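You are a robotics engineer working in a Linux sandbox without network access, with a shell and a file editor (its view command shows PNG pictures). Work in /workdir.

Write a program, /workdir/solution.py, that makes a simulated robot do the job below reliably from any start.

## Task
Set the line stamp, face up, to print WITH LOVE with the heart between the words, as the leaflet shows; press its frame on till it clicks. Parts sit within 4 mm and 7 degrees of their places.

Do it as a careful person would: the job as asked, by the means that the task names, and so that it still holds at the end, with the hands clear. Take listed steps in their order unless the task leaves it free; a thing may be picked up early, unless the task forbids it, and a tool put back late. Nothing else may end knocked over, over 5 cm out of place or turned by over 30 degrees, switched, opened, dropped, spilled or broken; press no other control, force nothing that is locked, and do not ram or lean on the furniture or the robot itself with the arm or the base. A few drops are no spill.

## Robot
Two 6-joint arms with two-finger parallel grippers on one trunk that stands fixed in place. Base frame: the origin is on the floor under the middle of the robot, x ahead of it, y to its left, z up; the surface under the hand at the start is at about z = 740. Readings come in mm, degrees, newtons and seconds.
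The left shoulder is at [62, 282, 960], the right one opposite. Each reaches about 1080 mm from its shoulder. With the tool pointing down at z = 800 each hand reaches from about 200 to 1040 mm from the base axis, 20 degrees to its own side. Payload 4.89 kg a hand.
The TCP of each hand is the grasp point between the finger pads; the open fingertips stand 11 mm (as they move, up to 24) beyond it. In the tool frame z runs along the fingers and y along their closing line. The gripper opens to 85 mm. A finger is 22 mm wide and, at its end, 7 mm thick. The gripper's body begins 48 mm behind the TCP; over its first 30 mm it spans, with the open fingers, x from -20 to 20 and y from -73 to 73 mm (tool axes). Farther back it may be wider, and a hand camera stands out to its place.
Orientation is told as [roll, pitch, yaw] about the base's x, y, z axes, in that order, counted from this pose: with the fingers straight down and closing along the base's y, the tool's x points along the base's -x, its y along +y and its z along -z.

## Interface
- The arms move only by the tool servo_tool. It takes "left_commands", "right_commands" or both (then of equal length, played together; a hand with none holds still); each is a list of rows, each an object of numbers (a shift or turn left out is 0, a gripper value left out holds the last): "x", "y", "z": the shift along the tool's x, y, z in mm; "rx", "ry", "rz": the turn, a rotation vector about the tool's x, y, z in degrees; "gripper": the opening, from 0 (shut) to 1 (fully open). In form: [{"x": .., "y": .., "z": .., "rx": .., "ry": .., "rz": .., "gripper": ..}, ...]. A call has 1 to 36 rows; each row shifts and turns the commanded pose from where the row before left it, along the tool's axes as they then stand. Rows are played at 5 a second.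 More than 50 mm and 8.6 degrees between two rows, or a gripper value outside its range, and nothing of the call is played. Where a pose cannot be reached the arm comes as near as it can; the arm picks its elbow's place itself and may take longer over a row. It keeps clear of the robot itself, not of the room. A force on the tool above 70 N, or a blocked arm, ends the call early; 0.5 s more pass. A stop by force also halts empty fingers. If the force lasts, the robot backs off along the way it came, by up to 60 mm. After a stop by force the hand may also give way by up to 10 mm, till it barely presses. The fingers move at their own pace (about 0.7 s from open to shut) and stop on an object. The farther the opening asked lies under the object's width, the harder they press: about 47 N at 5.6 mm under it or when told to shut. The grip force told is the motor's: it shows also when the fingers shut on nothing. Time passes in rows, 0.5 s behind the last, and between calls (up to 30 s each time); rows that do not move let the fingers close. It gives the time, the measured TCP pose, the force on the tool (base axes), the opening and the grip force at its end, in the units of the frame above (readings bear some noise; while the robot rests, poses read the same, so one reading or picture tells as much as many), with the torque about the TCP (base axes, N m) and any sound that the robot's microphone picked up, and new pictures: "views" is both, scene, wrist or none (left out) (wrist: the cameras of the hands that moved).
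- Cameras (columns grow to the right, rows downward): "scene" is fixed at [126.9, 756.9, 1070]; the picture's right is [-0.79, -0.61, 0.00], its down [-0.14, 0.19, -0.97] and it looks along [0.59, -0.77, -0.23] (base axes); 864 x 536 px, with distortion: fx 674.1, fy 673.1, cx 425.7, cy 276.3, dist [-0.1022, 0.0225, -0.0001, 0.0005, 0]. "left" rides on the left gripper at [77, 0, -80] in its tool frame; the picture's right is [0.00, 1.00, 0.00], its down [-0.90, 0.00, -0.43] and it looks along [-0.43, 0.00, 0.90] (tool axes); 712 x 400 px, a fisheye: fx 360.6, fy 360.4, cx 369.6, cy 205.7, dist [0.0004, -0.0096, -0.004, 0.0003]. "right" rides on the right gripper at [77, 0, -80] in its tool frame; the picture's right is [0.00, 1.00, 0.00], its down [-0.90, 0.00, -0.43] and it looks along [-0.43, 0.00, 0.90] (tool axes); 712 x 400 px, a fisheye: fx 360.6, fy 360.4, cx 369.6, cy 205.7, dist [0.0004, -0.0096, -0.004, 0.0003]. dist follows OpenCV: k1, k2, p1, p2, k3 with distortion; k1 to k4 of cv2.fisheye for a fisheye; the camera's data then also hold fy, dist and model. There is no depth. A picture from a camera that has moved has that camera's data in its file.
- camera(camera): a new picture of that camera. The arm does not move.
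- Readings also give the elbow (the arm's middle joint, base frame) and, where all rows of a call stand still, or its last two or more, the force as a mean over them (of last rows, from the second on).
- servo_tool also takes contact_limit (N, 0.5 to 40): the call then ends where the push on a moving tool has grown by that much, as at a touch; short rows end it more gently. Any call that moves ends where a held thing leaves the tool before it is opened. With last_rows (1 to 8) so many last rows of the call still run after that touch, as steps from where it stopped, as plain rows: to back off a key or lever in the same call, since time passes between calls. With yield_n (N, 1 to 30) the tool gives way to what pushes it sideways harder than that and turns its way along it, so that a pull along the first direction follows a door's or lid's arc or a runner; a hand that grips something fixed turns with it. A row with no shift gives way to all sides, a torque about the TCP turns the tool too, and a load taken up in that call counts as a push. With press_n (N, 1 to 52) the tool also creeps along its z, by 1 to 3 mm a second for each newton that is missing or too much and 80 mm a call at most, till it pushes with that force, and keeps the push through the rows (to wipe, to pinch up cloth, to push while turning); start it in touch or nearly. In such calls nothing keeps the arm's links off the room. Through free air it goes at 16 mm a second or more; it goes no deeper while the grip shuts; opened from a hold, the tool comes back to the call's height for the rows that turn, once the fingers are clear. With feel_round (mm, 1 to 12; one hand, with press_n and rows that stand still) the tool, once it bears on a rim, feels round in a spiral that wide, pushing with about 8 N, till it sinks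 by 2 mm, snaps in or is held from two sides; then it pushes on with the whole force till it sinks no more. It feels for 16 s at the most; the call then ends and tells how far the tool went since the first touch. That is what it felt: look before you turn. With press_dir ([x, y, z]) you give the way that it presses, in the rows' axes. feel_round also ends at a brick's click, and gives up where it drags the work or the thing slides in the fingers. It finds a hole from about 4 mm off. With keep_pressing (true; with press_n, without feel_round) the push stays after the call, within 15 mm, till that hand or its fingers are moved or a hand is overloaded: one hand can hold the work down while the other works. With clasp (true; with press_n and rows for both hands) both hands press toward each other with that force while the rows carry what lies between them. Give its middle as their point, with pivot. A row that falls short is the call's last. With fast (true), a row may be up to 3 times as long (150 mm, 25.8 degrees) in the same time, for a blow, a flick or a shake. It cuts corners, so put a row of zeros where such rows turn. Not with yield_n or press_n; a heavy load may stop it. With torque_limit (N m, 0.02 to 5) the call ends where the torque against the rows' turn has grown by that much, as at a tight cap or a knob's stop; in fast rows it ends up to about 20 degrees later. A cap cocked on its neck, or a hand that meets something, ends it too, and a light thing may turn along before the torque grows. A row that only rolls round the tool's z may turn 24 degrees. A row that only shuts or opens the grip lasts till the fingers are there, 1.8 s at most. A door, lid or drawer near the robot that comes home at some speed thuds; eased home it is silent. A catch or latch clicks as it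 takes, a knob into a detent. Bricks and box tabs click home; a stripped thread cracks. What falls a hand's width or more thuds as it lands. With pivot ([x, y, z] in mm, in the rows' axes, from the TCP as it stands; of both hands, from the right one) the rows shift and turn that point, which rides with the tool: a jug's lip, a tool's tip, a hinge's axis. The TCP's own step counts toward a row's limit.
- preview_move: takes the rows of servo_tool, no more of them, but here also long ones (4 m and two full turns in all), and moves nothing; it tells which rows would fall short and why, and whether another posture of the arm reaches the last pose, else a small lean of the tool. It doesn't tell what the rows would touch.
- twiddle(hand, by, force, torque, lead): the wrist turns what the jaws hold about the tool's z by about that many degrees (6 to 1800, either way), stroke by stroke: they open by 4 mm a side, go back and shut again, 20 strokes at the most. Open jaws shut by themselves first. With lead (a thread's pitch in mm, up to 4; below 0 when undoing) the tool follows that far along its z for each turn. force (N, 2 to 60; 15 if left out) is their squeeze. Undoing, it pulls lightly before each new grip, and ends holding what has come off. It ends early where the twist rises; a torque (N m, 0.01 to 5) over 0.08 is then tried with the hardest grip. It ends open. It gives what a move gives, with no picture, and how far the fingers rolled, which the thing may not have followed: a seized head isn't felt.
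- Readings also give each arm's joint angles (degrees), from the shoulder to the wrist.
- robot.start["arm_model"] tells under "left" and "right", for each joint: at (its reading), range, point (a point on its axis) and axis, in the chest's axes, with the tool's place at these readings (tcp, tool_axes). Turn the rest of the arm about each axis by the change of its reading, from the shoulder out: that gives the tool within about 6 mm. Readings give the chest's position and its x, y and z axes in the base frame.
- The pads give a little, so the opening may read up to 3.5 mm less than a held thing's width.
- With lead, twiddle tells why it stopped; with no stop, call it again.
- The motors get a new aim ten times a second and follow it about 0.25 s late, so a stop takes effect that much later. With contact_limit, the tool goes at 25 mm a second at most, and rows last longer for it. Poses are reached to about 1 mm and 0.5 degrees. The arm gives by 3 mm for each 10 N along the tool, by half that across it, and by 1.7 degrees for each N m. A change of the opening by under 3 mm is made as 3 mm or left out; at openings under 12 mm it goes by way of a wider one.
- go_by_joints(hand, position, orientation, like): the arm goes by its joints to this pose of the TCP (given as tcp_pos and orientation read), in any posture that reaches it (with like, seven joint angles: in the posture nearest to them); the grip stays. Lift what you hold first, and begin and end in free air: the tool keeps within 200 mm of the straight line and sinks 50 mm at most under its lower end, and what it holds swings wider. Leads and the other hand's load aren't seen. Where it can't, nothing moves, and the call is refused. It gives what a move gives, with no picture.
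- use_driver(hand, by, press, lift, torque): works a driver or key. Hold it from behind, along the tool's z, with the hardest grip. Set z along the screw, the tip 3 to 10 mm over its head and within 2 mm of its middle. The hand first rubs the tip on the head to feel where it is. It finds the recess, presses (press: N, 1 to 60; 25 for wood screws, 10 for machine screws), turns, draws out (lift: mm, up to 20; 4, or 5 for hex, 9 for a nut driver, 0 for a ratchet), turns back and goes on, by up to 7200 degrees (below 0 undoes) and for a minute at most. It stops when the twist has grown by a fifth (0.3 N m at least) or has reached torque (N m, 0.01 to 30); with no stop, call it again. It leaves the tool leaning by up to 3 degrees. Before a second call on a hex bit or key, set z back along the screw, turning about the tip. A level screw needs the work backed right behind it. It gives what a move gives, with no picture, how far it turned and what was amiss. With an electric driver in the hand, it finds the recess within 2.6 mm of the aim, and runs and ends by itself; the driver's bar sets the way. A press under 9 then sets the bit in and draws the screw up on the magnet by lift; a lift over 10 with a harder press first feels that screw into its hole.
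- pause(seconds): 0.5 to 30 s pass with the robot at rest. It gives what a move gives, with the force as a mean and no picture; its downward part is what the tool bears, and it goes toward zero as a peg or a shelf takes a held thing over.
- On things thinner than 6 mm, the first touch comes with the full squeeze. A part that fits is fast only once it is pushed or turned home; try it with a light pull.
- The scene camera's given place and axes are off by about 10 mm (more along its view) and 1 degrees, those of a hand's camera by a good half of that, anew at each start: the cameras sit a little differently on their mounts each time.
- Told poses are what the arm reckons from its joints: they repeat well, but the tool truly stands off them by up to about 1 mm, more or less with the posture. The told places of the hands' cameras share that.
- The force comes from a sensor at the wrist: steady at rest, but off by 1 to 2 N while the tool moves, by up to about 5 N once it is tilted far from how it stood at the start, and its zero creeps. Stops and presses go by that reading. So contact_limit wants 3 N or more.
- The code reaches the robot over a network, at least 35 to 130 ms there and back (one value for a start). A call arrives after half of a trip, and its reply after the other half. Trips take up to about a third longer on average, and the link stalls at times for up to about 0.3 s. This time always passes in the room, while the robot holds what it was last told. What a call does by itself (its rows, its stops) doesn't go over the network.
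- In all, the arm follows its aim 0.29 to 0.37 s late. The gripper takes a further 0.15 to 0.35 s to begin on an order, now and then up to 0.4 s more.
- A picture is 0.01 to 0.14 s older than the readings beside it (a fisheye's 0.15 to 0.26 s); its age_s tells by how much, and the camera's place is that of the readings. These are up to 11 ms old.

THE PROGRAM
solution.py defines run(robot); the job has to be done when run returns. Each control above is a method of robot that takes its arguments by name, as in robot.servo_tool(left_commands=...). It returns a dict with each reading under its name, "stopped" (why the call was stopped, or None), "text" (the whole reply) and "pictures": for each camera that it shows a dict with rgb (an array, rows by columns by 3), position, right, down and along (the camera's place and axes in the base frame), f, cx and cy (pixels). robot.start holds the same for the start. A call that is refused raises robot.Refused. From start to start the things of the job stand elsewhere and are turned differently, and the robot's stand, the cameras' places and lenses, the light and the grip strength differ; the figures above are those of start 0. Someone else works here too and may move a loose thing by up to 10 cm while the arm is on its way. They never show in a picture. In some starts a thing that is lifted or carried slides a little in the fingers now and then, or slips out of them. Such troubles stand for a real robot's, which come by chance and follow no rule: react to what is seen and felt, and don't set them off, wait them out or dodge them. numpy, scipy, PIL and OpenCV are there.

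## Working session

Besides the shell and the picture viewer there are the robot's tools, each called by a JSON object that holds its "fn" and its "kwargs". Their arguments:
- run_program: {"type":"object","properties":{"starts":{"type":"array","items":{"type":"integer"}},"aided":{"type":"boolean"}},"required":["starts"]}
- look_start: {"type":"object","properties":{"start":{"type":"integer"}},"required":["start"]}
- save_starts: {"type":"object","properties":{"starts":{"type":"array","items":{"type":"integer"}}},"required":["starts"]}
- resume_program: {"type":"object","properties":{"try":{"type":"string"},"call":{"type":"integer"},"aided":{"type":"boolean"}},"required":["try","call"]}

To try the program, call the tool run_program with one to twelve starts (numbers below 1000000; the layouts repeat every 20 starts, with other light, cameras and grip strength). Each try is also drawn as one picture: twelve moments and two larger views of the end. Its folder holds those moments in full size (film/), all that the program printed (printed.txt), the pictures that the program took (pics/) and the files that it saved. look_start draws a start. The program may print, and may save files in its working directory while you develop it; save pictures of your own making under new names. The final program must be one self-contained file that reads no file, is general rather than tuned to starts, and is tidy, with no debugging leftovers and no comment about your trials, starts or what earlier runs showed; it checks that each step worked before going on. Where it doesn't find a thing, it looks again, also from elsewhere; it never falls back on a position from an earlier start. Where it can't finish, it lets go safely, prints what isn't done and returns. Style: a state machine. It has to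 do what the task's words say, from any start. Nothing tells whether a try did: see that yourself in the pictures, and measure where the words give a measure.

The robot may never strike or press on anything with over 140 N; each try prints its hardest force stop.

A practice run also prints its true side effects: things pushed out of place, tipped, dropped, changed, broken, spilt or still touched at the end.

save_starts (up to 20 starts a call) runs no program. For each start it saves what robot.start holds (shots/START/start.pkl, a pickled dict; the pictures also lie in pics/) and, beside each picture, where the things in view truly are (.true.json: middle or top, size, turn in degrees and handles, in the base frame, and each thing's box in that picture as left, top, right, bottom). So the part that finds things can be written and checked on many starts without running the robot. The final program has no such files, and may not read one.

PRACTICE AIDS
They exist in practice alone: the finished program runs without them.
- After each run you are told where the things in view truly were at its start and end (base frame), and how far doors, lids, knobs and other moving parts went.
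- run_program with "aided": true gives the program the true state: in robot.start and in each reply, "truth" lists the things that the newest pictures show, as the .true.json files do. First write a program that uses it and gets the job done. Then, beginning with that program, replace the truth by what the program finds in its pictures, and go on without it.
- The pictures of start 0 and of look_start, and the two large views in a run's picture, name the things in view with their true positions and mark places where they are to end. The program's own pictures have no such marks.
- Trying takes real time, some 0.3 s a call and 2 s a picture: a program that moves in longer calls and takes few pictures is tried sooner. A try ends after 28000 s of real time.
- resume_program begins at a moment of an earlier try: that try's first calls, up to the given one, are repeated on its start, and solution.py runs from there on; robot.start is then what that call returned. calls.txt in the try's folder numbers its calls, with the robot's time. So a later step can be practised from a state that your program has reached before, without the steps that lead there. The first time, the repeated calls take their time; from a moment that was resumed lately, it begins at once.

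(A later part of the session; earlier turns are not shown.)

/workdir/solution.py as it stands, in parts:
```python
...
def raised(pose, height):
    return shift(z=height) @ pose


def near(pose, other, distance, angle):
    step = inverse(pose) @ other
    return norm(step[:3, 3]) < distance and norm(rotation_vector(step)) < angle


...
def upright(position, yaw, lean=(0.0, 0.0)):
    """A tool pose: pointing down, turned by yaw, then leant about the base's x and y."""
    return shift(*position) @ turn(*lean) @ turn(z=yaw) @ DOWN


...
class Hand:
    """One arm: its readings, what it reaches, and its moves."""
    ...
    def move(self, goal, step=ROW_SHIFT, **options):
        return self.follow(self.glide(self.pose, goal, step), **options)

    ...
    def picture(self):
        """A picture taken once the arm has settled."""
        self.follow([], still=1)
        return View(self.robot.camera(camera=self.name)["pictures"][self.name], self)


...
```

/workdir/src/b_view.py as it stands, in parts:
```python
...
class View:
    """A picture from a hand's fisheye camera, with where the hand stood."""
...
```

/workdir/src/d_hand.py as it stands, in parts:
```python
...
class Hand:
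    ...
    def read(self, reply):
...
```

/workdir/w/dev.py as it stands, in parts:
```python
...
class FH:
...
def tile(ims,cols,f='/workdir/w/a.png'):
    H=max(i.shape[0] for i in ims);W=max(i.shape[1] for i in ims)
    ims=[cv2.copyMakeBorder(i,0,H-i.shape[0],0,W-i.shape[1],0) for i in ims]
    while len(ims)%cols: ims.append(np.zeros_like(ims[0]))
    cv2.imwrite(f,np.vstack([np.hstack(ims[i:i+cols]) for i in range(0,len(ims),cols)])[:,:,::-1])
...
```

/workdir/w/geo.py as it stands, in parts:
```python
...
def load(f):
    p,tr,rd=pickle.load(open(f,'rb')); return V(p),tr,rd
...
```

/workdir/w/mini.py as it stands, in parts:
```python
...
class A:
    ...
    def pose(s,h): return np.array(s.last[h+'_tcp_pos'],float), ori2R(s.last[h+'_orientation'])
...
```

```bash
cd /workdir; cat src/b_view.py src/d_hand.py
```

```text
# ---------------------------------------------------------------- edge fitting

Matches = namedtuple("Matches", "rows misses weights expected")
Fit = namedtuple("Fit", "pose score seen")

EDGE_FLOOR, EDGE_CLEAR = 0.012, 0.05
EDGE_NOISE = 1.0


def cast(eye, rays, bodies):
    """Depth, upward part of the face's normal and body index where rays first hit."""
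    count = np.arange(len(rays))
    depth, up = np.full(len(rays), 1e6), np.zeros(len(rays))
    index = np.full(len(rays), -1)
    for number, (pose, boxes) in enumerate(bodies):
        local = rays @ pose[:3, :3]
        local[abs(local) < 1e-9] = 1e-9
        spans = (np.asarray(boxes) - apply(inverse(pose), eye)) / local[:, None, None]
        enter, leave = spans.min(2), spans.max(2).min(2)
        first = np.where((enter.max(2) < leave) & (leave > 0), enter.max(2), 1e6)
        best = first.argmin(1)
        axis = enter[count, best].argmax(1)
        nearer = first[count, best] < depth
        depth[nearer] = first[count, best][nearer]
        up[nearer] = (-np.sign(local[count, axis]) * pose[2, axis])[nearer]
        index[nearer] = number
    return depth, up, index


class View:
    """A picture from a hand's fisheye camera, with where the hand stood."""

    def __init__(self, picture, hand):
        self.hand, self.tool, self.opening = hand, hand.pose.copy(), hand.opening
        self.focal = np.array([picture["f"], picture["fy"]])
        self.centre = np.array([picture["cx"], picture["cy"]])
        self.lens = np.r_[np.asarray(picture["dist"])[::-1], 1.0]
        self.image = cv2.GaussianBlur(np.float32(picture["rgb"]), (0, 0), 0.7)
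        self.size = np.array(self.image.shape[1::-1])

    @property
    def camera(self):
        return self.tool @ self.hand.camera

    @property
    def eye(self):
        return self.camera[:3, 3]

    def project(self, points):
        local = apply(inverse(self.camera), points)
        radius = norm(local[..., :2]) + 1e-9
        angle = np.minimum(np.arctan2(radius, local[..., 2]), 1.5)
        scale = angle * np.polyval(self.lens, angle ** 2) / radius
        return self.centre + self.focal * local[..., :2] * scale[..., None]

    def rays(self, pixels):
        flat = (pixels - self.centre) / self.focal
        angle = radius = norm(flat) + 1e-9
        for _ in range(4):
            angle = radius / np.polyval(self.lens, angle ** 2)
        local = np.concatenate([flat * (np.sin(angle) / radius)[..., None],
                                np.cos(angle)[..., None]], -1)
        return local @ self.camera[:3, :3].T

    def on_plane(self, pixels, height):
        rays = self.rays(np.asarray(pixels, float))
        return self.eye + rays * ((height - self.eye[2]) / np.minimum(rays[..., 2:], -1e-3))

    def inside(self, pixels, margin):
        return (((pixels > margin) & (pixels < self.size - 1 - margin)).all(-1)
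                & (norm((pixels - self.centre) / self.focal) < 1.0))

    def sample(self, pixels, image=None):
        return cv2.remap(self.image if image is None else image, np.float32(pixels), None,
                         cv2.INTER_LINEAR, borderMode=cv2.BORDER_REPLICATE)

    def own_hand(self):
        """The hand as a body that hides things."""
        knuckles = box(42, 150, -95, fingertip(self.opening) - FINGER_LENGTH + 2)
        return self.tool, finger_boxes(self.opening, FINGER_THICKNESS, 0.5) + [knuckles]

    def shows(self, points, others=(), margin=4):
        offsets = np.atleast_2d(points) - self.eye
        depth, _, _ = cast(self.eye, offsets / norm(offsets)[:, None],
                           [self.own_hand(), *others])
        return (depth > norm(offsets)) & self.inside(self.project(np.atleast_2d(points)), margin)


def expected_edges(view, shape, pose, hiding):
    """The shape's visible edge points, and what the picture should do at each.

    Along an edge's normal, `brighter` is the sign of the change in brightness
    and `tinted` that of the change in `tint`; either is 0 where it is unknown.
    """
    eye = view.eye
    outline = shape.outline.copy()
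    sight = apply(inverse(pose), eye) - outline
    outline[(sight * shape.outward).sum(1) > 0, 2] = NECK_HEIGHT + 0.1
    points = apply(pose, np.vstack([shape.points, outline]))
    tangents = np.vstack([shape.tangents, np.cross(shape.outward, [0, 0, 1])]) @ pose[:3, :3].T
    glyph = np.arange(len(points)) >= len(shape.points)
    distance, pixels = norm(points - eye), view.project(points)
    along = view.project(points + 0.1 * tangents) - pixels
    extent = norm(along) * distance / (0.1 * view.focal[0])
    shrunk = shape.boxes + [[0.02], [-0.02]]
    depth, _, _ = cast(eye, (points - eye) / distance[:, None], [(pose, shrunk), *hiding])
    keep = (depth > distance - 0.8) & view.inside(pixels, 4) & (extent > 0.25)
    points, pixels, glyph, distance = points[keep], pixels[keep], glyph[keep], distance[keep]
    normals = along[keep][:, ::-1] * [1, -1] / norm(along[keep])[:, None]

    bodies = [(pose, shape.boxes), *hiding]
    (depth_a, up_a, body_a), (depth_b, up_b, body_b) = (
        cast(eye, view.rays(pixels + side * normals), bodies) for side in (-1.0, 1.0))
    tinted = (body_b == 0) * 1.0 - (body_a == 0)
    brighter = np.where(abs(up_b - up_a) > 0.4, np.sign(up_b - up_a),
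                        np.sign(depth_a - depth_b) * (abs(depth_a - depth_b) > 4))
    brighter[tinted != 0] = 0
    weights = extent[keep].clip(0, 1) * np.where((tinted != 0) | (brighter != 0), 1.0, 0.2)
    tinted[glyph] = brighter[glyph] = -1.0
    brighter[glyph], weights[glyph] = 1.0, 1.0
    hidden = ((body_a > 0) & (depth_a < distance - 2)) | ((body_b > 0) & (depth_b < distance - 2))
    keep = ~hidden & ((body_a == 0) | (body_b == 0))
    tints = np.where(glyph[:, None], RED, shape.tint)
    return [a[keep] for a in (points, pixels, normals, brighter, tinted, tints, weights)]


def match_edges(view, shape, pose, reach, others=()):
    """Seeks each expected edge within `reach` pixels.

    The rows tell how an edge moves in the picture with a shift of the shape
    and with a turn about its middle.
    """
    hiding = [*others] if shape is OPEN_FINGERS else [view.own_hand(), *others]
    points, pixels, normals, brighter, tinted, tints, expected = expected_edges(
        view, shape, pose, hiding)
    if shape is OPEN_FINGERS:
        expected = expected * (tinted != 0) * (
            apply(inverse(pose), points)[:, 2] > fingertip(FULL_OPENING) - 30)
    if len(points) == 0:
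        return Matches(np.zeros((0, 6)), *np.zeros((3, 0)))
    offsets = np.arange(-reach - 2.5, reach + 2.6, 0.5)
    line = pixels[:, None] + offsets[:, None] * normals[:, None]
    sideways = normals[:, None, ::-1] * [1, -1]
    profile = sum(view.sample(line + side * sideways) for side in (-1.2, 0.0, 1.2)) / 3
    before, after = profile[:, :-8], profile[:, 8:]
    change = (profile[:, 5:-3] - profile[:, 3:-5]) / ((before + after).mean(2)[..., None] / 2 + 30)
    strength = np.where(brighter[:, None] != 0, brighter[:, None] * change.mean(2),
                        norm(change) / np.sqrt(3)).clip(0)
    tint = (np.log((after + 8) / (before + 8)) * tints[:, None]).sum(2) * tinted[:, None]
    merit = np.sqrt(strength) * np.where(tinted[:, None] != 0, (0.3 + tint / 0.25).clip(0.1, 1), 1)
    peaks = (strength[:, 1:-1] >= strength[:, :-2]) & (strength[:, 1:-1] > strength[:, 2:])
    offsets = offsets[5:-5]
    merit = merit[:, 1:-1] * peaks * np.exp(-0.8 * (offsets / reach) ** 2)
    count, best = np.arange(len(points)), merit.argmax(1)
    left, peak, right = (strength[count, best + k] for k in range(3))
    misses = offsets[best] + 0.25 * ((right - left) / (2 * peak - left - right + 1e-9)).clip(-1, 1)
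    weights = ((peak - EDGE_FLOOR) / (EDGE_CLEAR - EDGE_FLOOR)).clip(0, 1) * peaks[count, best]
    weights *= np.where(tinted != 0, (0.5 + tint[count, best + 1] / 0.2).clip(0.1, 1), 1)
    slopes = np.stack([((view.project(points + 0.1 * axis) - pixels) * normals).sum(1) / 0.1
                       for axis in np.eye(3)], 1)
    arms = points - apply(pose, shape.middle)
    rows = np.hstack([slopes, np.radians(np.cross(arms, slopes))])
    return Matches(rows, misses, weights * expected, expected)


def robust_solve(rows, misses, weights, softness, slack, drift):
    """The step that best explains the misses; `slack` holds it and `drift` near zero."""
    stiffness = 1.0 / np.asarray(slack, float) ** 2
    step = np.zeros(rows.shape[1])
    for _ in range(5):
        trust = weights / (1 + ((misses - rows @ step) / softness) ** 2) / EDGE_NOISE ** 2
        step = np.linalg.solve((rows.T * trust) @ rows + np.diag(stiffness),
                               (rows.T * trust) @ misses - stiffness * drift)
    return step


def nudged(shape, pose, step):
    """The pose shifted, and turned about the shape's middle, in the base's axes."""
    middle = apply(pose, shape.middle)
    return shift(*(middle + step[:3])) @ turn(*step[3:]) @ shift(*-middle) @ pose


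def agreement(matches):
    """The share of the expected edges that the pictures show, and their number."""
    expected = sum(m.expected.sum() for m in matches)
    shown = sum((m.weights * np.exp(-(m.misses / 1.0) ** 2)).sum() for m in matches)
    return shown / max(expected, 1.0), expected


# How far a fit may move a thing: along x, y, z and about x, y, z.
FLAT = (30, 30, 0.01, 0.01, 0.01, 30)
NEARLY_FLAT = (30, 30, 0.5, 0.05, 0.05, 30)
FREE = (30, 30, 4, 15, 15, 30)


def fit(views, shape, pose, slack, reaches=(6, 4, 3, 2, 2), others=(), axes=np.eye(4)):
    """Refines a pose till the shape's edges lie on the pictures' edges.

    `slack` is given in the frame `axes`. The score is that of the last view.
    """
    basis = np.kron(np.eye(2), axes[:3, :3])
    drift = np.zeros(6)
    for reach in reaches:
        matches = [match_edges(view, shape, pose, reach, others) for view in views]
        rows, misses, weights, _ = (np.concatenate(part) for part in zip(*matches))
        step = robust_solve(rows @ basis, misses, weights, reach / 3, slack, drift)
        drift += step
        pose = nudged(shape, pose, basis @ step)
    return Fit(pose, *agreement([match_edges(views[-1], shape, pose, 2, others)]))


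# ---------------------------------------------------------------------- hands

DOWN = turn(y=180)
ROW_SHIFT, ROW_TURN, ROWS_PER_CALL = 40.0, 8.0, 36
ROLL_LIMIT, STRETCH_MARGIN = 168.0, 10.0


def upright(position, yaw, lean=(0.0, 0.0)):
    """A tool pose: pointing down, turned by yaw, then leant about the base's x and y."""
    return shift(*position) @ turn(*lean) @ turn(z=yaw) @ DOWN


def yaw_and_lean(tool):
    axis = np.cross([0, 0, -1], tool[:3, 2])
    lean = axis[:2] / (norm(axis) + 1e-9) * slope(-tool[:3, 2])
    return heading((turn(*-lean) @ tool @ DOWN)[:3, 0]), lean


def hand_spheres(opening):
    """Rows of x, y, z and radius that cover the hand and its wrist."""
    half, tip = opening / 2, fingertip(opening)
    side = [(x, half + y, tip - z, 0) for x in (-11, -4, 4, 11)
            for y, z in ((0, 0), (7, 0), (0, 8), (13, 6), (13, 16), (0, 26), (13, 26))]
    side += [(0, half + 8, tip - 40, 15), (0, half + 18, tip - 52, 16), (0, 53, -68, 21)]
    body = [(0, 0, -68, 26), (0, 0, -115, 42), (0, 0, -150, 42), (0, 0, -195, 46),
            (0, 0, -242, 58), (-38, 0, -98, 27), (55, 0, -106, 12), (78, 0, -94, 22)]
    return np.vstack([side, np.multiply(side, [1, -1, 1, 1]), body])


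class Hand:
    """One arm: its readings, what it reaches, and its moves."""

    def __init__(self, robot, name):
        self.robot, self.name = robot, name
        self.side = 1 if name == "left" else -1
        self.read(robot.start)
        self.camera = self._told_camera(robot.start["pictures"][name])
        self.calibrated = False
        self.mat_colour = None
        self.rest = upright((430, 600 * self.side, 1020), 0)
        model = robot.start["arm_model"][name]
        base, shoulder, _, elbow, bend, wrist, flange = np.array(model["point"])
        across, forward, down = np.array(model["axis"])[[1, 5, 6]]
        self.base = base + robot.start["chest position"]
        self.offset = (wrist - base) @ across
        self.span = sum(norm(np.cross(link, across)) for link in (elbow - shoulder, bend - elbow))
        self.wrist_link = abs((flange - wrist) @ forward)
        self.hand_length = abs((wrist - model["tcp"]) @ down)

    def _told_camera(self, picture):
        axes = np.transpose([picture[key] for key in ("right", "down", "along")])
        camera = shift(*picture["position"])
        camera[:3, :3] = Rotation.from_matrix(axes).as_matrix()
        return inverse(self.pose) @ camera

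    def read(self, reply):
        angles = reply[f"{self.name}_orientation"]
        self.pose = shift(*reply[f"{self.name}_tcp_pos"])
        self.pose[:3, :3] = Rotation.from_euler("xyz", angles, degrees=True).as_matrix()
        self.pose = self.pose @ DOWN
        self.opening = reply[f"{self.name}_opening"]
        self.squeeze = reply[f"{self.name}_grasp_force"]
        self.force = np.array(reply[f"{self.name}_wrist_force"], float)

    def posture(self, tool):
        """The arm's heading, the last joint's roll and the wrist's bend for a tool pose."""
        wrist = tool[:3, 3] - self.hand_length * tool[:3, 2]
        arm = wrist - self.base
        swing = np.arctan2(arm[1], arm[0]) - np.arcsin(self.offset / max(norm(arm[:2]), 150))
        across = np.array([-np.sin(swing), np.cos(swing), 0.0])
        forward = np.cross(tool[:3, 2], across)
        forward /= norm(forward) + 1e-9
        roll = np.degrees(np.arctan2(-forward @ tool[:3, 1], -forward @ tool[:3, 0]))
        bend = wrist - self.wrist_link * forward - self.offset * across
        return np.degrees(swing), roll, bend

    def reaches(self, tool):
        _, roll, bend = self.posture(tool)
        return (abs(roll) < ROLL_LIMIT and slope(-tool[:3, 2]) < 62
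                and 220 < norm(bend - self.base) < self.span - STRETCH_MARGIN)

    def spheres(self, tool, opening, load=None):
        """Centres and radii that cover the arm's end and the corners of its load."""
        local = hand_spheres(opening)
        if load is not None:
            local = np.vstack([local, np.c_[load, np.zeros(len(load))]])
        bend = self.posture(tool)[2]
        wrist = tool[:3, 3] - self.hand_length * tool[:3, 2]
        return (np.vstack([apply(tool, local[:, :3]), bend, (bend + wrist) / 2]),
                np.r_[local[:, 3], 60, 65])

    def glide(self, start, goal, step=ROW_SHIFT):
        """Poses on a straight line, turning the way that the last joint allows."""
        (yaw, lean), (last_yaw, last_lean) = yaw_and_lean(start), yaw_and_lean(goal)
        by_joints = sum(self.posture(goal)[:2]) - sum(self.posture(start)[:2])
        spin = by_joints + wrap(last_yaw - yaw - by_joints)
        way = goal[:3, 3] - start[:3, 3]
        count = int(max(norm(way) / step, (abs(spin) + norm(last_lean - lean)) / ROW_TURN)) + 1
        return [upright(start[:3, 3] + t * way, yaw + t * spin, lean + t * (last_lean - lean))
                for t in np.arange(1, count + 1) / count]

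    def follow(self, poses, opening=None, still=0, **limits):
        """Plays one row for each pose, then `still` rows; stops where a call is stopped."""
        rows = []
        for before, after in itertools.pairwise([self.pose, *poses]):
            step = inverse(before) @ after
            values = np.r_[step[:3, 3], rotation_vector(step)].tolist()
            rows.append(dict(zip(("x", "y", "z", "rx", "ry", "rz"), values)))
        rows += [{} for _ in range(still)]
        if opening is not None:
            rows[0]["gripper"] = float(np.clip(opening / FULL_OPENING, 0, 1))
        for first in range(0, len(rows), ROWS_PER_CALL):
            commands = {f"{self.name}_commands": rows[first:first + ROWS_PER_CALL]}
            reply = self.robot.servo_tool(**commands, **limits)
            self.read(reply)
            if reply["stopped"]:
                break
        return reply

    def move(self, goal, step=ROW_SHIFT, **options):
        return self.follow(self.glide(self.pose, goal, step), **options)

    def grip(self, opening):
        return self.follow([], opening, still=4)

    def picture(self):
        """A picture taken once the arm has settled."""
        self.follow([], still=1)
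        return View(self.robot.camera(camera=self.name)["pictures"][self.name], self)
```

```bash
cd /workdir; cat w/dev.py w/devlog.py w/collect.py w/mont.py
```

```text
import pickle,glob,sys,time,json
import numpy as np, cv2
np.set_printoptions(precision=2,suppress=True,linewidth=200)
_src=''.join(open(f).read() for f in sorted(glob.glob('/workdir/src/[a-y]_*.py')))
exec(compile(_src,'sol','exec'),globals())
DOWN0=np.diag([-1.,1,-1,1])
def tp(pos,ori):
    T=np.eye(4); T[:3,:3]=Rotation.from_euler('xyz',ori,degrees=True).as_matrix(); T[:3,3]=pos; return T@DOWN0
CAM0=np.eye(4); CAM0[:3,3]=[76.9,0,-80]; _a=np.radians(25.5); CAM0[:3,:3]=np.array([[0,1,0],[-np.cos(_a),0,-np.sin(_a)],[-np.sin(_a),0,np.cos(_a)]]).T
class FH:
    def __init__(s): s.camera=CAM0.copy(); s.opening=85.
def camT(p):
    T=np.eye(4); R=np.array([p['right'],p['down'],p['along']],float).T; u,_,vt=np.linalg.svd(R); T[:3,:3]=u@vt; T[:3,3]=p['position']; return T
def oldview(f,hand,h='left',src='tcp'):
    p,tr,rd=pickle.load(open(f,'rb'))
    hand.pose=tp(rd[h+'_tcp_pos'],rd[h+'_orientation']) if src=='tcp' else camT(p)@inverse(CAM0)
    if src=='mix': hand.pose[:3,3]=rd[h+'_tcp_pos']
    hand.opening=rd[h+'_opening']
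    v=View(p,hand); v.rgb=p['rgb']; return v,tr
def tpose(t):
    return level([t['centre'][0],t['centre'][1],t['foot_top_z'][0]],t['yaw'])
def overlay(v,items,sc=3,crop=None,others=(),gamma=.7):
    im=cv2.resize((255*(v.image/255.)**gamma).astype(np.uint8),None,fx=sc,fy=sc,interpolation=cv2.INTER_CUBIC)
    for shape,pose in items:
        hid=[] if shape is OPEN_FINGERS else [v.own_hand()]+[(p,s.boxes) for s,p in items if s is not shape and s is not OPEN_FINGERS]
        pts,px,n,br,ti,_,w=expected_edges(v,shape,pose,hid)
        for p,b,t in zip(px,br,ti):
            cv2.circle(im,tuple(np.int32(((p+.5)*sc-.5)*8)),8,(0,0,255) if t!=0 else (0,255,0) if b!=0 else (255,0,255),-1,cv2.LINE_AA,3)
    if crop is not None:
        c=np.int32(crop[0]*sc); r=int(crop[1]*sc); im=cv2.copyMakeBorder(im,2000,2000,2000,2000,0)[c[1]-r+2000:c[1]+r+2000,c[0]-r+2000:c[0]+r+2000]
    return np.ascontiguousarray(im)
def tile(ims,cols,f='/workdir/w/a.png'):
    H=max(i.shape[0] for i in ims);W=max(i.shape[1] for i in ims)
    ims=[cv2.copyMakeBorder(i,0,H-i.shape[0],0,W-i.shape[1],0) for i in ims]
    while len(ims)%cols: ims.append(np.zeros_like(ims[0]))
    cv2.imwrite(f,np.vstack([np.hstack(ims[i:i+cols]) for i in range(0,len(ims),cols)])[:,:,::-1])
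def joint(hand,groups,reaches,fingers=(),slack=(10,10,10,1,1,1)):
    """groups: list of [shape,pose,views,slack]"""
    n=6+6*len(groups); drift=np.zeros(n)
    for reach in reaches:
        R=[];M=[];W=[]
        for gi,g in list(enumerate(groups))+[(-1,[OPEN_FINGERS,None,fingers])]:
            for v in g[2]:
                pose=v.tool if gi<0 else g[1]
                m=match_edges(v,g[0],pose,reach)
                rows=np.zeros((len(m.rows),n))
                if gi>=0: rows[:,6+6*gi:12+6*gi]=m.rows
                arm=apply(pose,g[0].middle)-v.eye; C=v.camera[:3,:3]
                rows[:,:3]=-m.rows[:,:3]@C; rows[:,3:6]=-(m.rows[:,3:]+np.radians(np.cross(arm,m.rows[:,:3])))@C
                R.append(rows);M.append(m.misses);W.append(m.weights)
        R,M,W=map(np.concatenate,(R,M,W))
        st=robust_solve(R,M,W,reach/3,np.r_[slack,np.concatenate([g[3] for g in groups]) if groups else []],drift); drift+=st
        hand.camera=hand.camera@shift(*st[:3])@turn(*st[3:6])
        for gi,g in enumerate(groups): g[1]=nudged(g[0],g[1],st[6+6*gi:12+6*gi])
    d=inverse(CAM0)@hand.camera
    r=M-R@st
    print('cam',d[:3,3],rotation_vector(d),'rms',np.sqrt((W*np.minimum(r*r,1)).sum()/W.sum()).round(4))
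def edge_report(items,sym=(1,1,0)):
    """items: (shape,pose,view,key fn); solves the offset of each edge class"""
    acc={}
    for shape,pose,v,keyf in items:
        hid=[] if shape is OPEN_FINGERS else [v.own_hand()]
        pts=expected_edges(v,shape,pose,hid)[0]; m=match_edges(v,shape,pose,2)
        if not len(pts): continue
        L=apply(inverse(pose),pts); S=m.rows[:,:3]@pose[:3,:3]
        for l,s,mi,w in zip(L,S,m.misses,m.weights):
            d=norm(shape.points-l); k=d.argmin()
            if d[k]>.01: continue
            ax=int(shape.tangents[k].argmax()); sg=np.where(np.array(sym)>0,np.sign(l),1)
            key=keyf(ax,(l*sg).round(1)); 
            acc.setdefault(key,[]).append((np.delete(s*sg,ax),mi,w))
    for k in sorted(acc):
        A=np.array([a[0] for a in acc[k]]);b=np.array([a[1] for a in acc[k]]);w=np.array([a[2] for a in acc[k]])
        if w.sum()<8: continue
        x=robust_solve(A,b,w,.7,[1,1],np.zeros(2)); C=np.linalg.inv((A.T*w)@A+np.eye(2))
        print(k,'n',len(b),'w %.2f'%w.mean(),'off',x,'sd',np.sqrt(np.diag(C))*.5)
kf=lambda ax,l:('xyz'[ax],)+tuple(float(q) for q in np.delete(l,ax))


# ---- dev only: keeps every view
import pickle as _pickle
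_LOG = {"n": 0}
_view_init = View.__init__
def _logged_view(self, picture, hand):
    _view_init(self, picture, hand)
    self.number = _LOG["n"] = _LOG["n"] + 1
    _pickle.dump(dict(picture={k: (cv2.imencode('.png', v)[1] if k == 'rgb' else v) for k, v in picture.items()}, name=hand.name, pose=hand.pose, opening=hand.opening,
                      camera=hand.camera, mat=hand.mat_colour), open(f"v{self.number:03d}.pkl", "wb"))
View.__init__ = _logged_view
def run(robot):
    L,R=Hand(robot,'left'),Hand(robot,'right')
    T={t['name']:t for t in robot.start['truth']}
    def go(h,p):
        r=h.move(p); v=View(robot.camera(camera=h.name)['pictures'][h.name],h) if False else h.picture()
        for t in r.get('truth',[]): T[t['name']]=t
        print(h.name,h.pose[:3,3],h.reaches(p),np.round(h.posture(h.pose)[:2],1),r[h.name+'_joint angles'],round(norm(h.posture(h.pose)[2]-h.base)),h.span,r['stopped'])
    L.move(raised(L.pose,1060-L.pose[2,3])); R.move(raised(R.pose,1060-R.pose[2,3]))
    R.move(R.rest)
    for x,y,lean in [(480,360,0),(740,360,10),(740,140,10),(480,60,0)]:
        go(L,upright((x,y,1060),0,(0,lean)))
    L.move(L.rest)
    for x,y,lean in [(480,-120,0),(520,-400,0)]:
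        go(R,upright((x,y,1060),0,(0,lean)))
    _pickle.dump(T,open('truth.pkl','wb'))
import cv2,sys,numpy as np
# usage: mont.py out cols scale files...
out,cols,sc=sys.argv[1],int(sys.argv[2]),float(sys.argv[3])
ims=[]
for f in sys.argv[4:]:
    crop=None
    if '@' in f: f,c=f.split('@'); crop=[int(x) for x in c.split(',')]
    im=cv2.imread(f)
    if crop: im=im[crop[1]:crop[3],crop[0]:crop[2]]
    im=cv2.resize(im,None,fx=sc,fy=sc,interpolation=cv2.INTER_CUBIC if sc>1 else cv2.INTER_AREA)
    cv2.putText(im,f.split('/')[-1][:-4],(3,12),0,.45,(0,255,255),1)
    ims.append(im)
H=max(i.shape[0] for i in ims);W=max(i.shape[1] for i in ims)
ims=[cv2.copyMakeBorder(i,0,H-i.shape[0],0,W-i.shape[1],0) for i in ims]
while len(ims)%cols: ims.append(np.zeros_like(ims[0]))
cv2.imwrite(out,np.vstack([np.hstack(ims[i:i+cols]) for i in range(0,len(ims),cols)]))
```

View /workdir/start0/pics/000_scene.png

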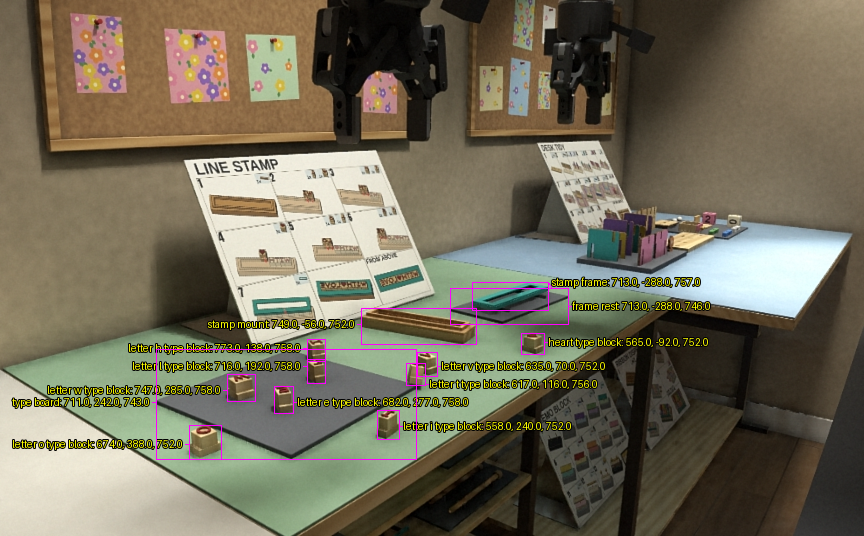

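```bash
cd /workdir; cat >> w/dev.py <<'EOF'
def logview(f,hands):
    d=pickle.load(open(f,'rb')); p=dict(d['picture']); p['rgb']=cv2.imdecode(p['rgb'],1)
    if d['name'] not in hands:
        h=hands[d['name']]=FH(); h.name=d['name']; h.camera=d['camera'].copy(); h.mat_colour=d['mat']
    h=hands[d['name']]; h.pose=d['pose']; h.opening=d['opening']
    v=View(p,h); v.rgb=p['rgb']; return v
EOF
cat > w/t8.py <<'EOF'
exec(open('/workdir/w/dev.py').read())
s=int(sys.argv[1]); H={}
vs=[logview(f,H) for f in sorted(glob.glob(f'/workdir/runs/007_start{s}/v*.pkl'))]
tile([v.rgb for v in vs],2)
for k,t in pickle.load(open(f'/workdir/runs/007_start{s}/truth.pkl','rb')).items(): print(k,t['centre'],t['size'] if 'size' in t else '',t['yaw'])
EOF
python w/t8.py 0
```

```text
stamp mount [749.0, -56.0, 752.0] [179.0, 46.0, 24.0] 11.0
letter w type block [747.0, 285.0, 758.0] [22.0, 25.0, 24.0] 79.0
letter i type block [558.0, 240.0, 752.0] [12.0, 25.0, 24.0] 7.0
letter t type block [617.0, 116.0, 756.0] [16.0, 25.0, 24.0] -137.0
letter h type block [773.0, 138.0, 758.0] [18.0, 25.0, 24.0] 65.0
heart type block [565.0, -92.0, 752.0] [20.0, 25.0, 24.0] -94.0
letter l type block [716.0, 192.0, 758.0] [14.0, 25.0, 24.0] -110.0
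letter o type block [674.0, 388.0, 752.0] [19.0, 25.0, 24.0] -3.0
letter v type block [635.0, 70.0, 752.0] [17.0, 25.0, 24.0] -103.0
letter e type block [682.0, 277.0, 758.0] [15.0, 25.0, 24.0] -117.0
stamp frame [713.0, -288.0, 757.0] [179.0, 46.0, 9.0] -93.0
type board [711.0, 242.0, 743.0] [220.0, 220.0, 6.0] -86.0
frame rest [713.0, -288.0, 746.0] [220.0, 110.0, 13.0] -93.0
front panel [633.0, -758.0, 779.0] [86.0, 6.0, 70.0] 90.0
end wall [725.0, -727.0, 783.0] [6.0, 76.0, 78.0] -90.0
pen divider [725.0, -771.0, 779.0] [6.0, 76.0, 70.0] -90.0
panel rack [688.0, -837.0, 746.0] [270.0, 180.0, 12.0] -90.0
line stamp leaflet [958.0, -42.0, 873.0] [420.0, 193.0, 265.0] -91.0
```

View /workdir/w/a.png

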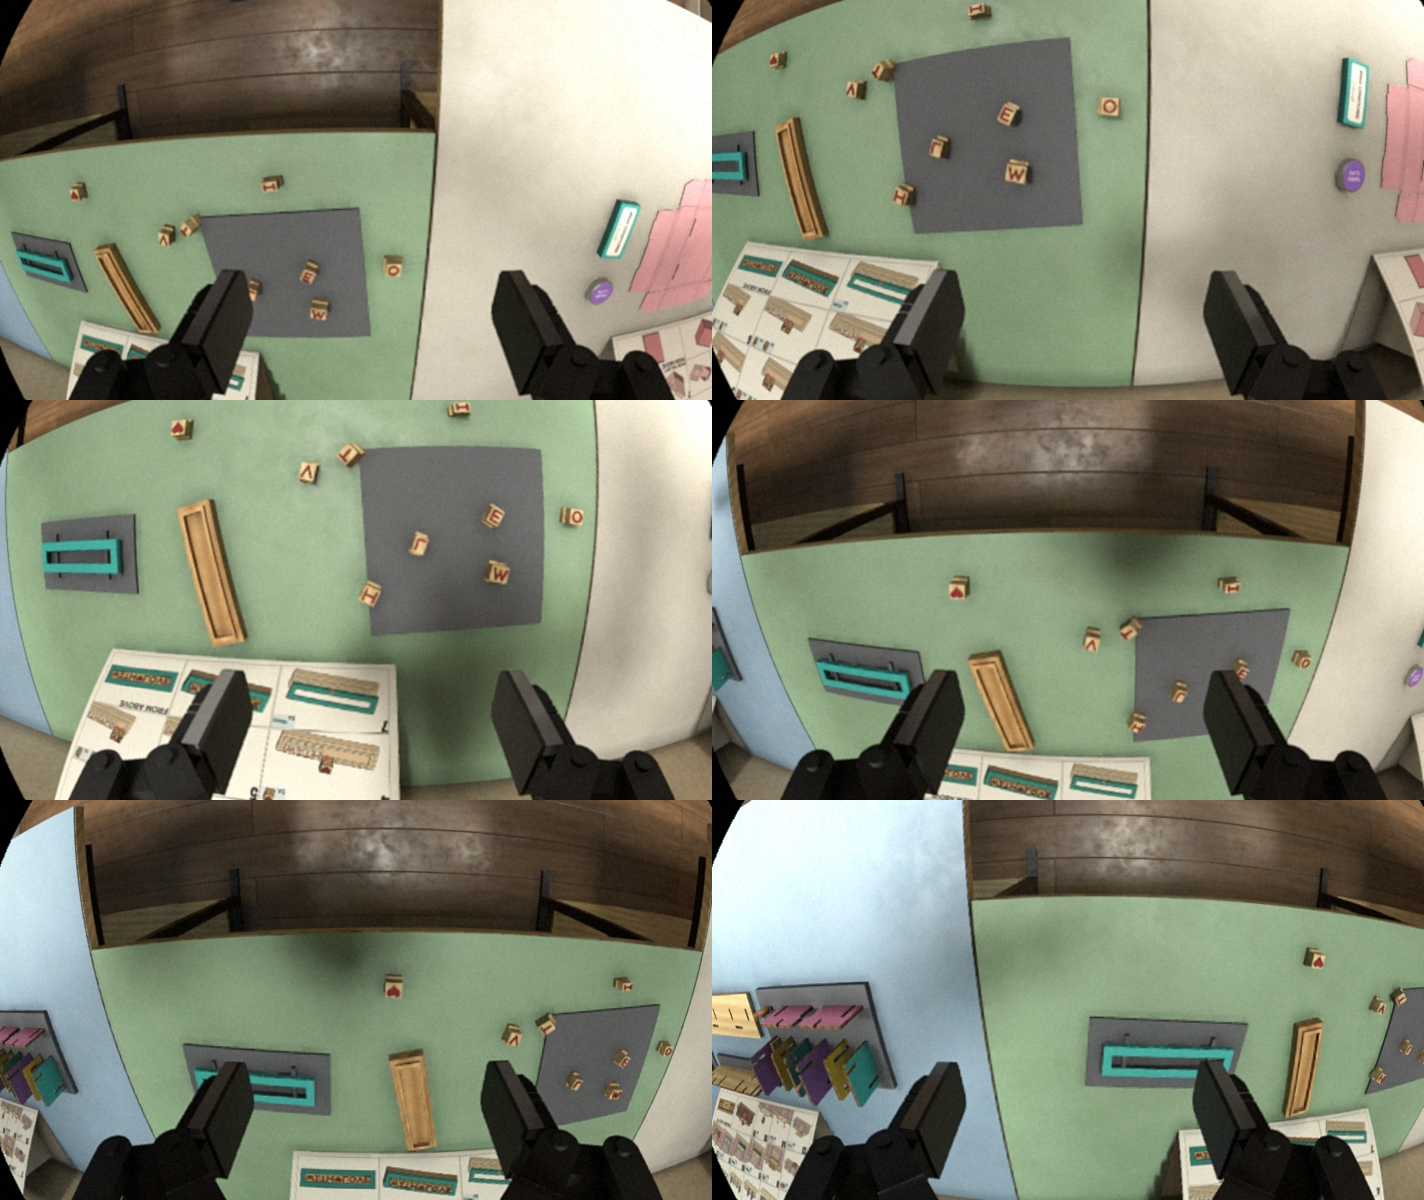

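```bash
cd /workdir; cat > w/collect.py <<'EOF'
def run(robot):
    L,R=Hand(robot,'left'),Hand(robot,'right')
    T={t['name']:t for t in robot.start['truth']}
    def go(h,p):
        r=h.move(p); v=h.picture()
        for t in r.get('truth',[]): T[t['name']]=t
        if r['stopped'] or not near(h.pose,p,3,2): print(h.name,h.pose[:3,3],r['stopped'])
    L.move(raised(L.pose,1060-L.pose[2,3])); R.move(raised(R.pose,1060-R.pose[2,3]))
    R.move(R.rest)
    for x,y,lean in [(480,360,0),(740,360,10),(740,140,10),(540,100,10)]:
        go(L,upright((x,y,1060),0,(0,lean)))
    L.move(L.rest)
    for x,y,lean in [(540,-100,10),(740,-140,10),(740,-360,10),(540,-360,10)]:
        go(R,upright((x,y,1060),0,(0,lean)))
    _pickle.dump(T,open('truth.pkl','wb'))
EOF
cat src/[a-y]_*.py w/devlog.py w/collect.py > solution.py
```

```text
(no output)
```

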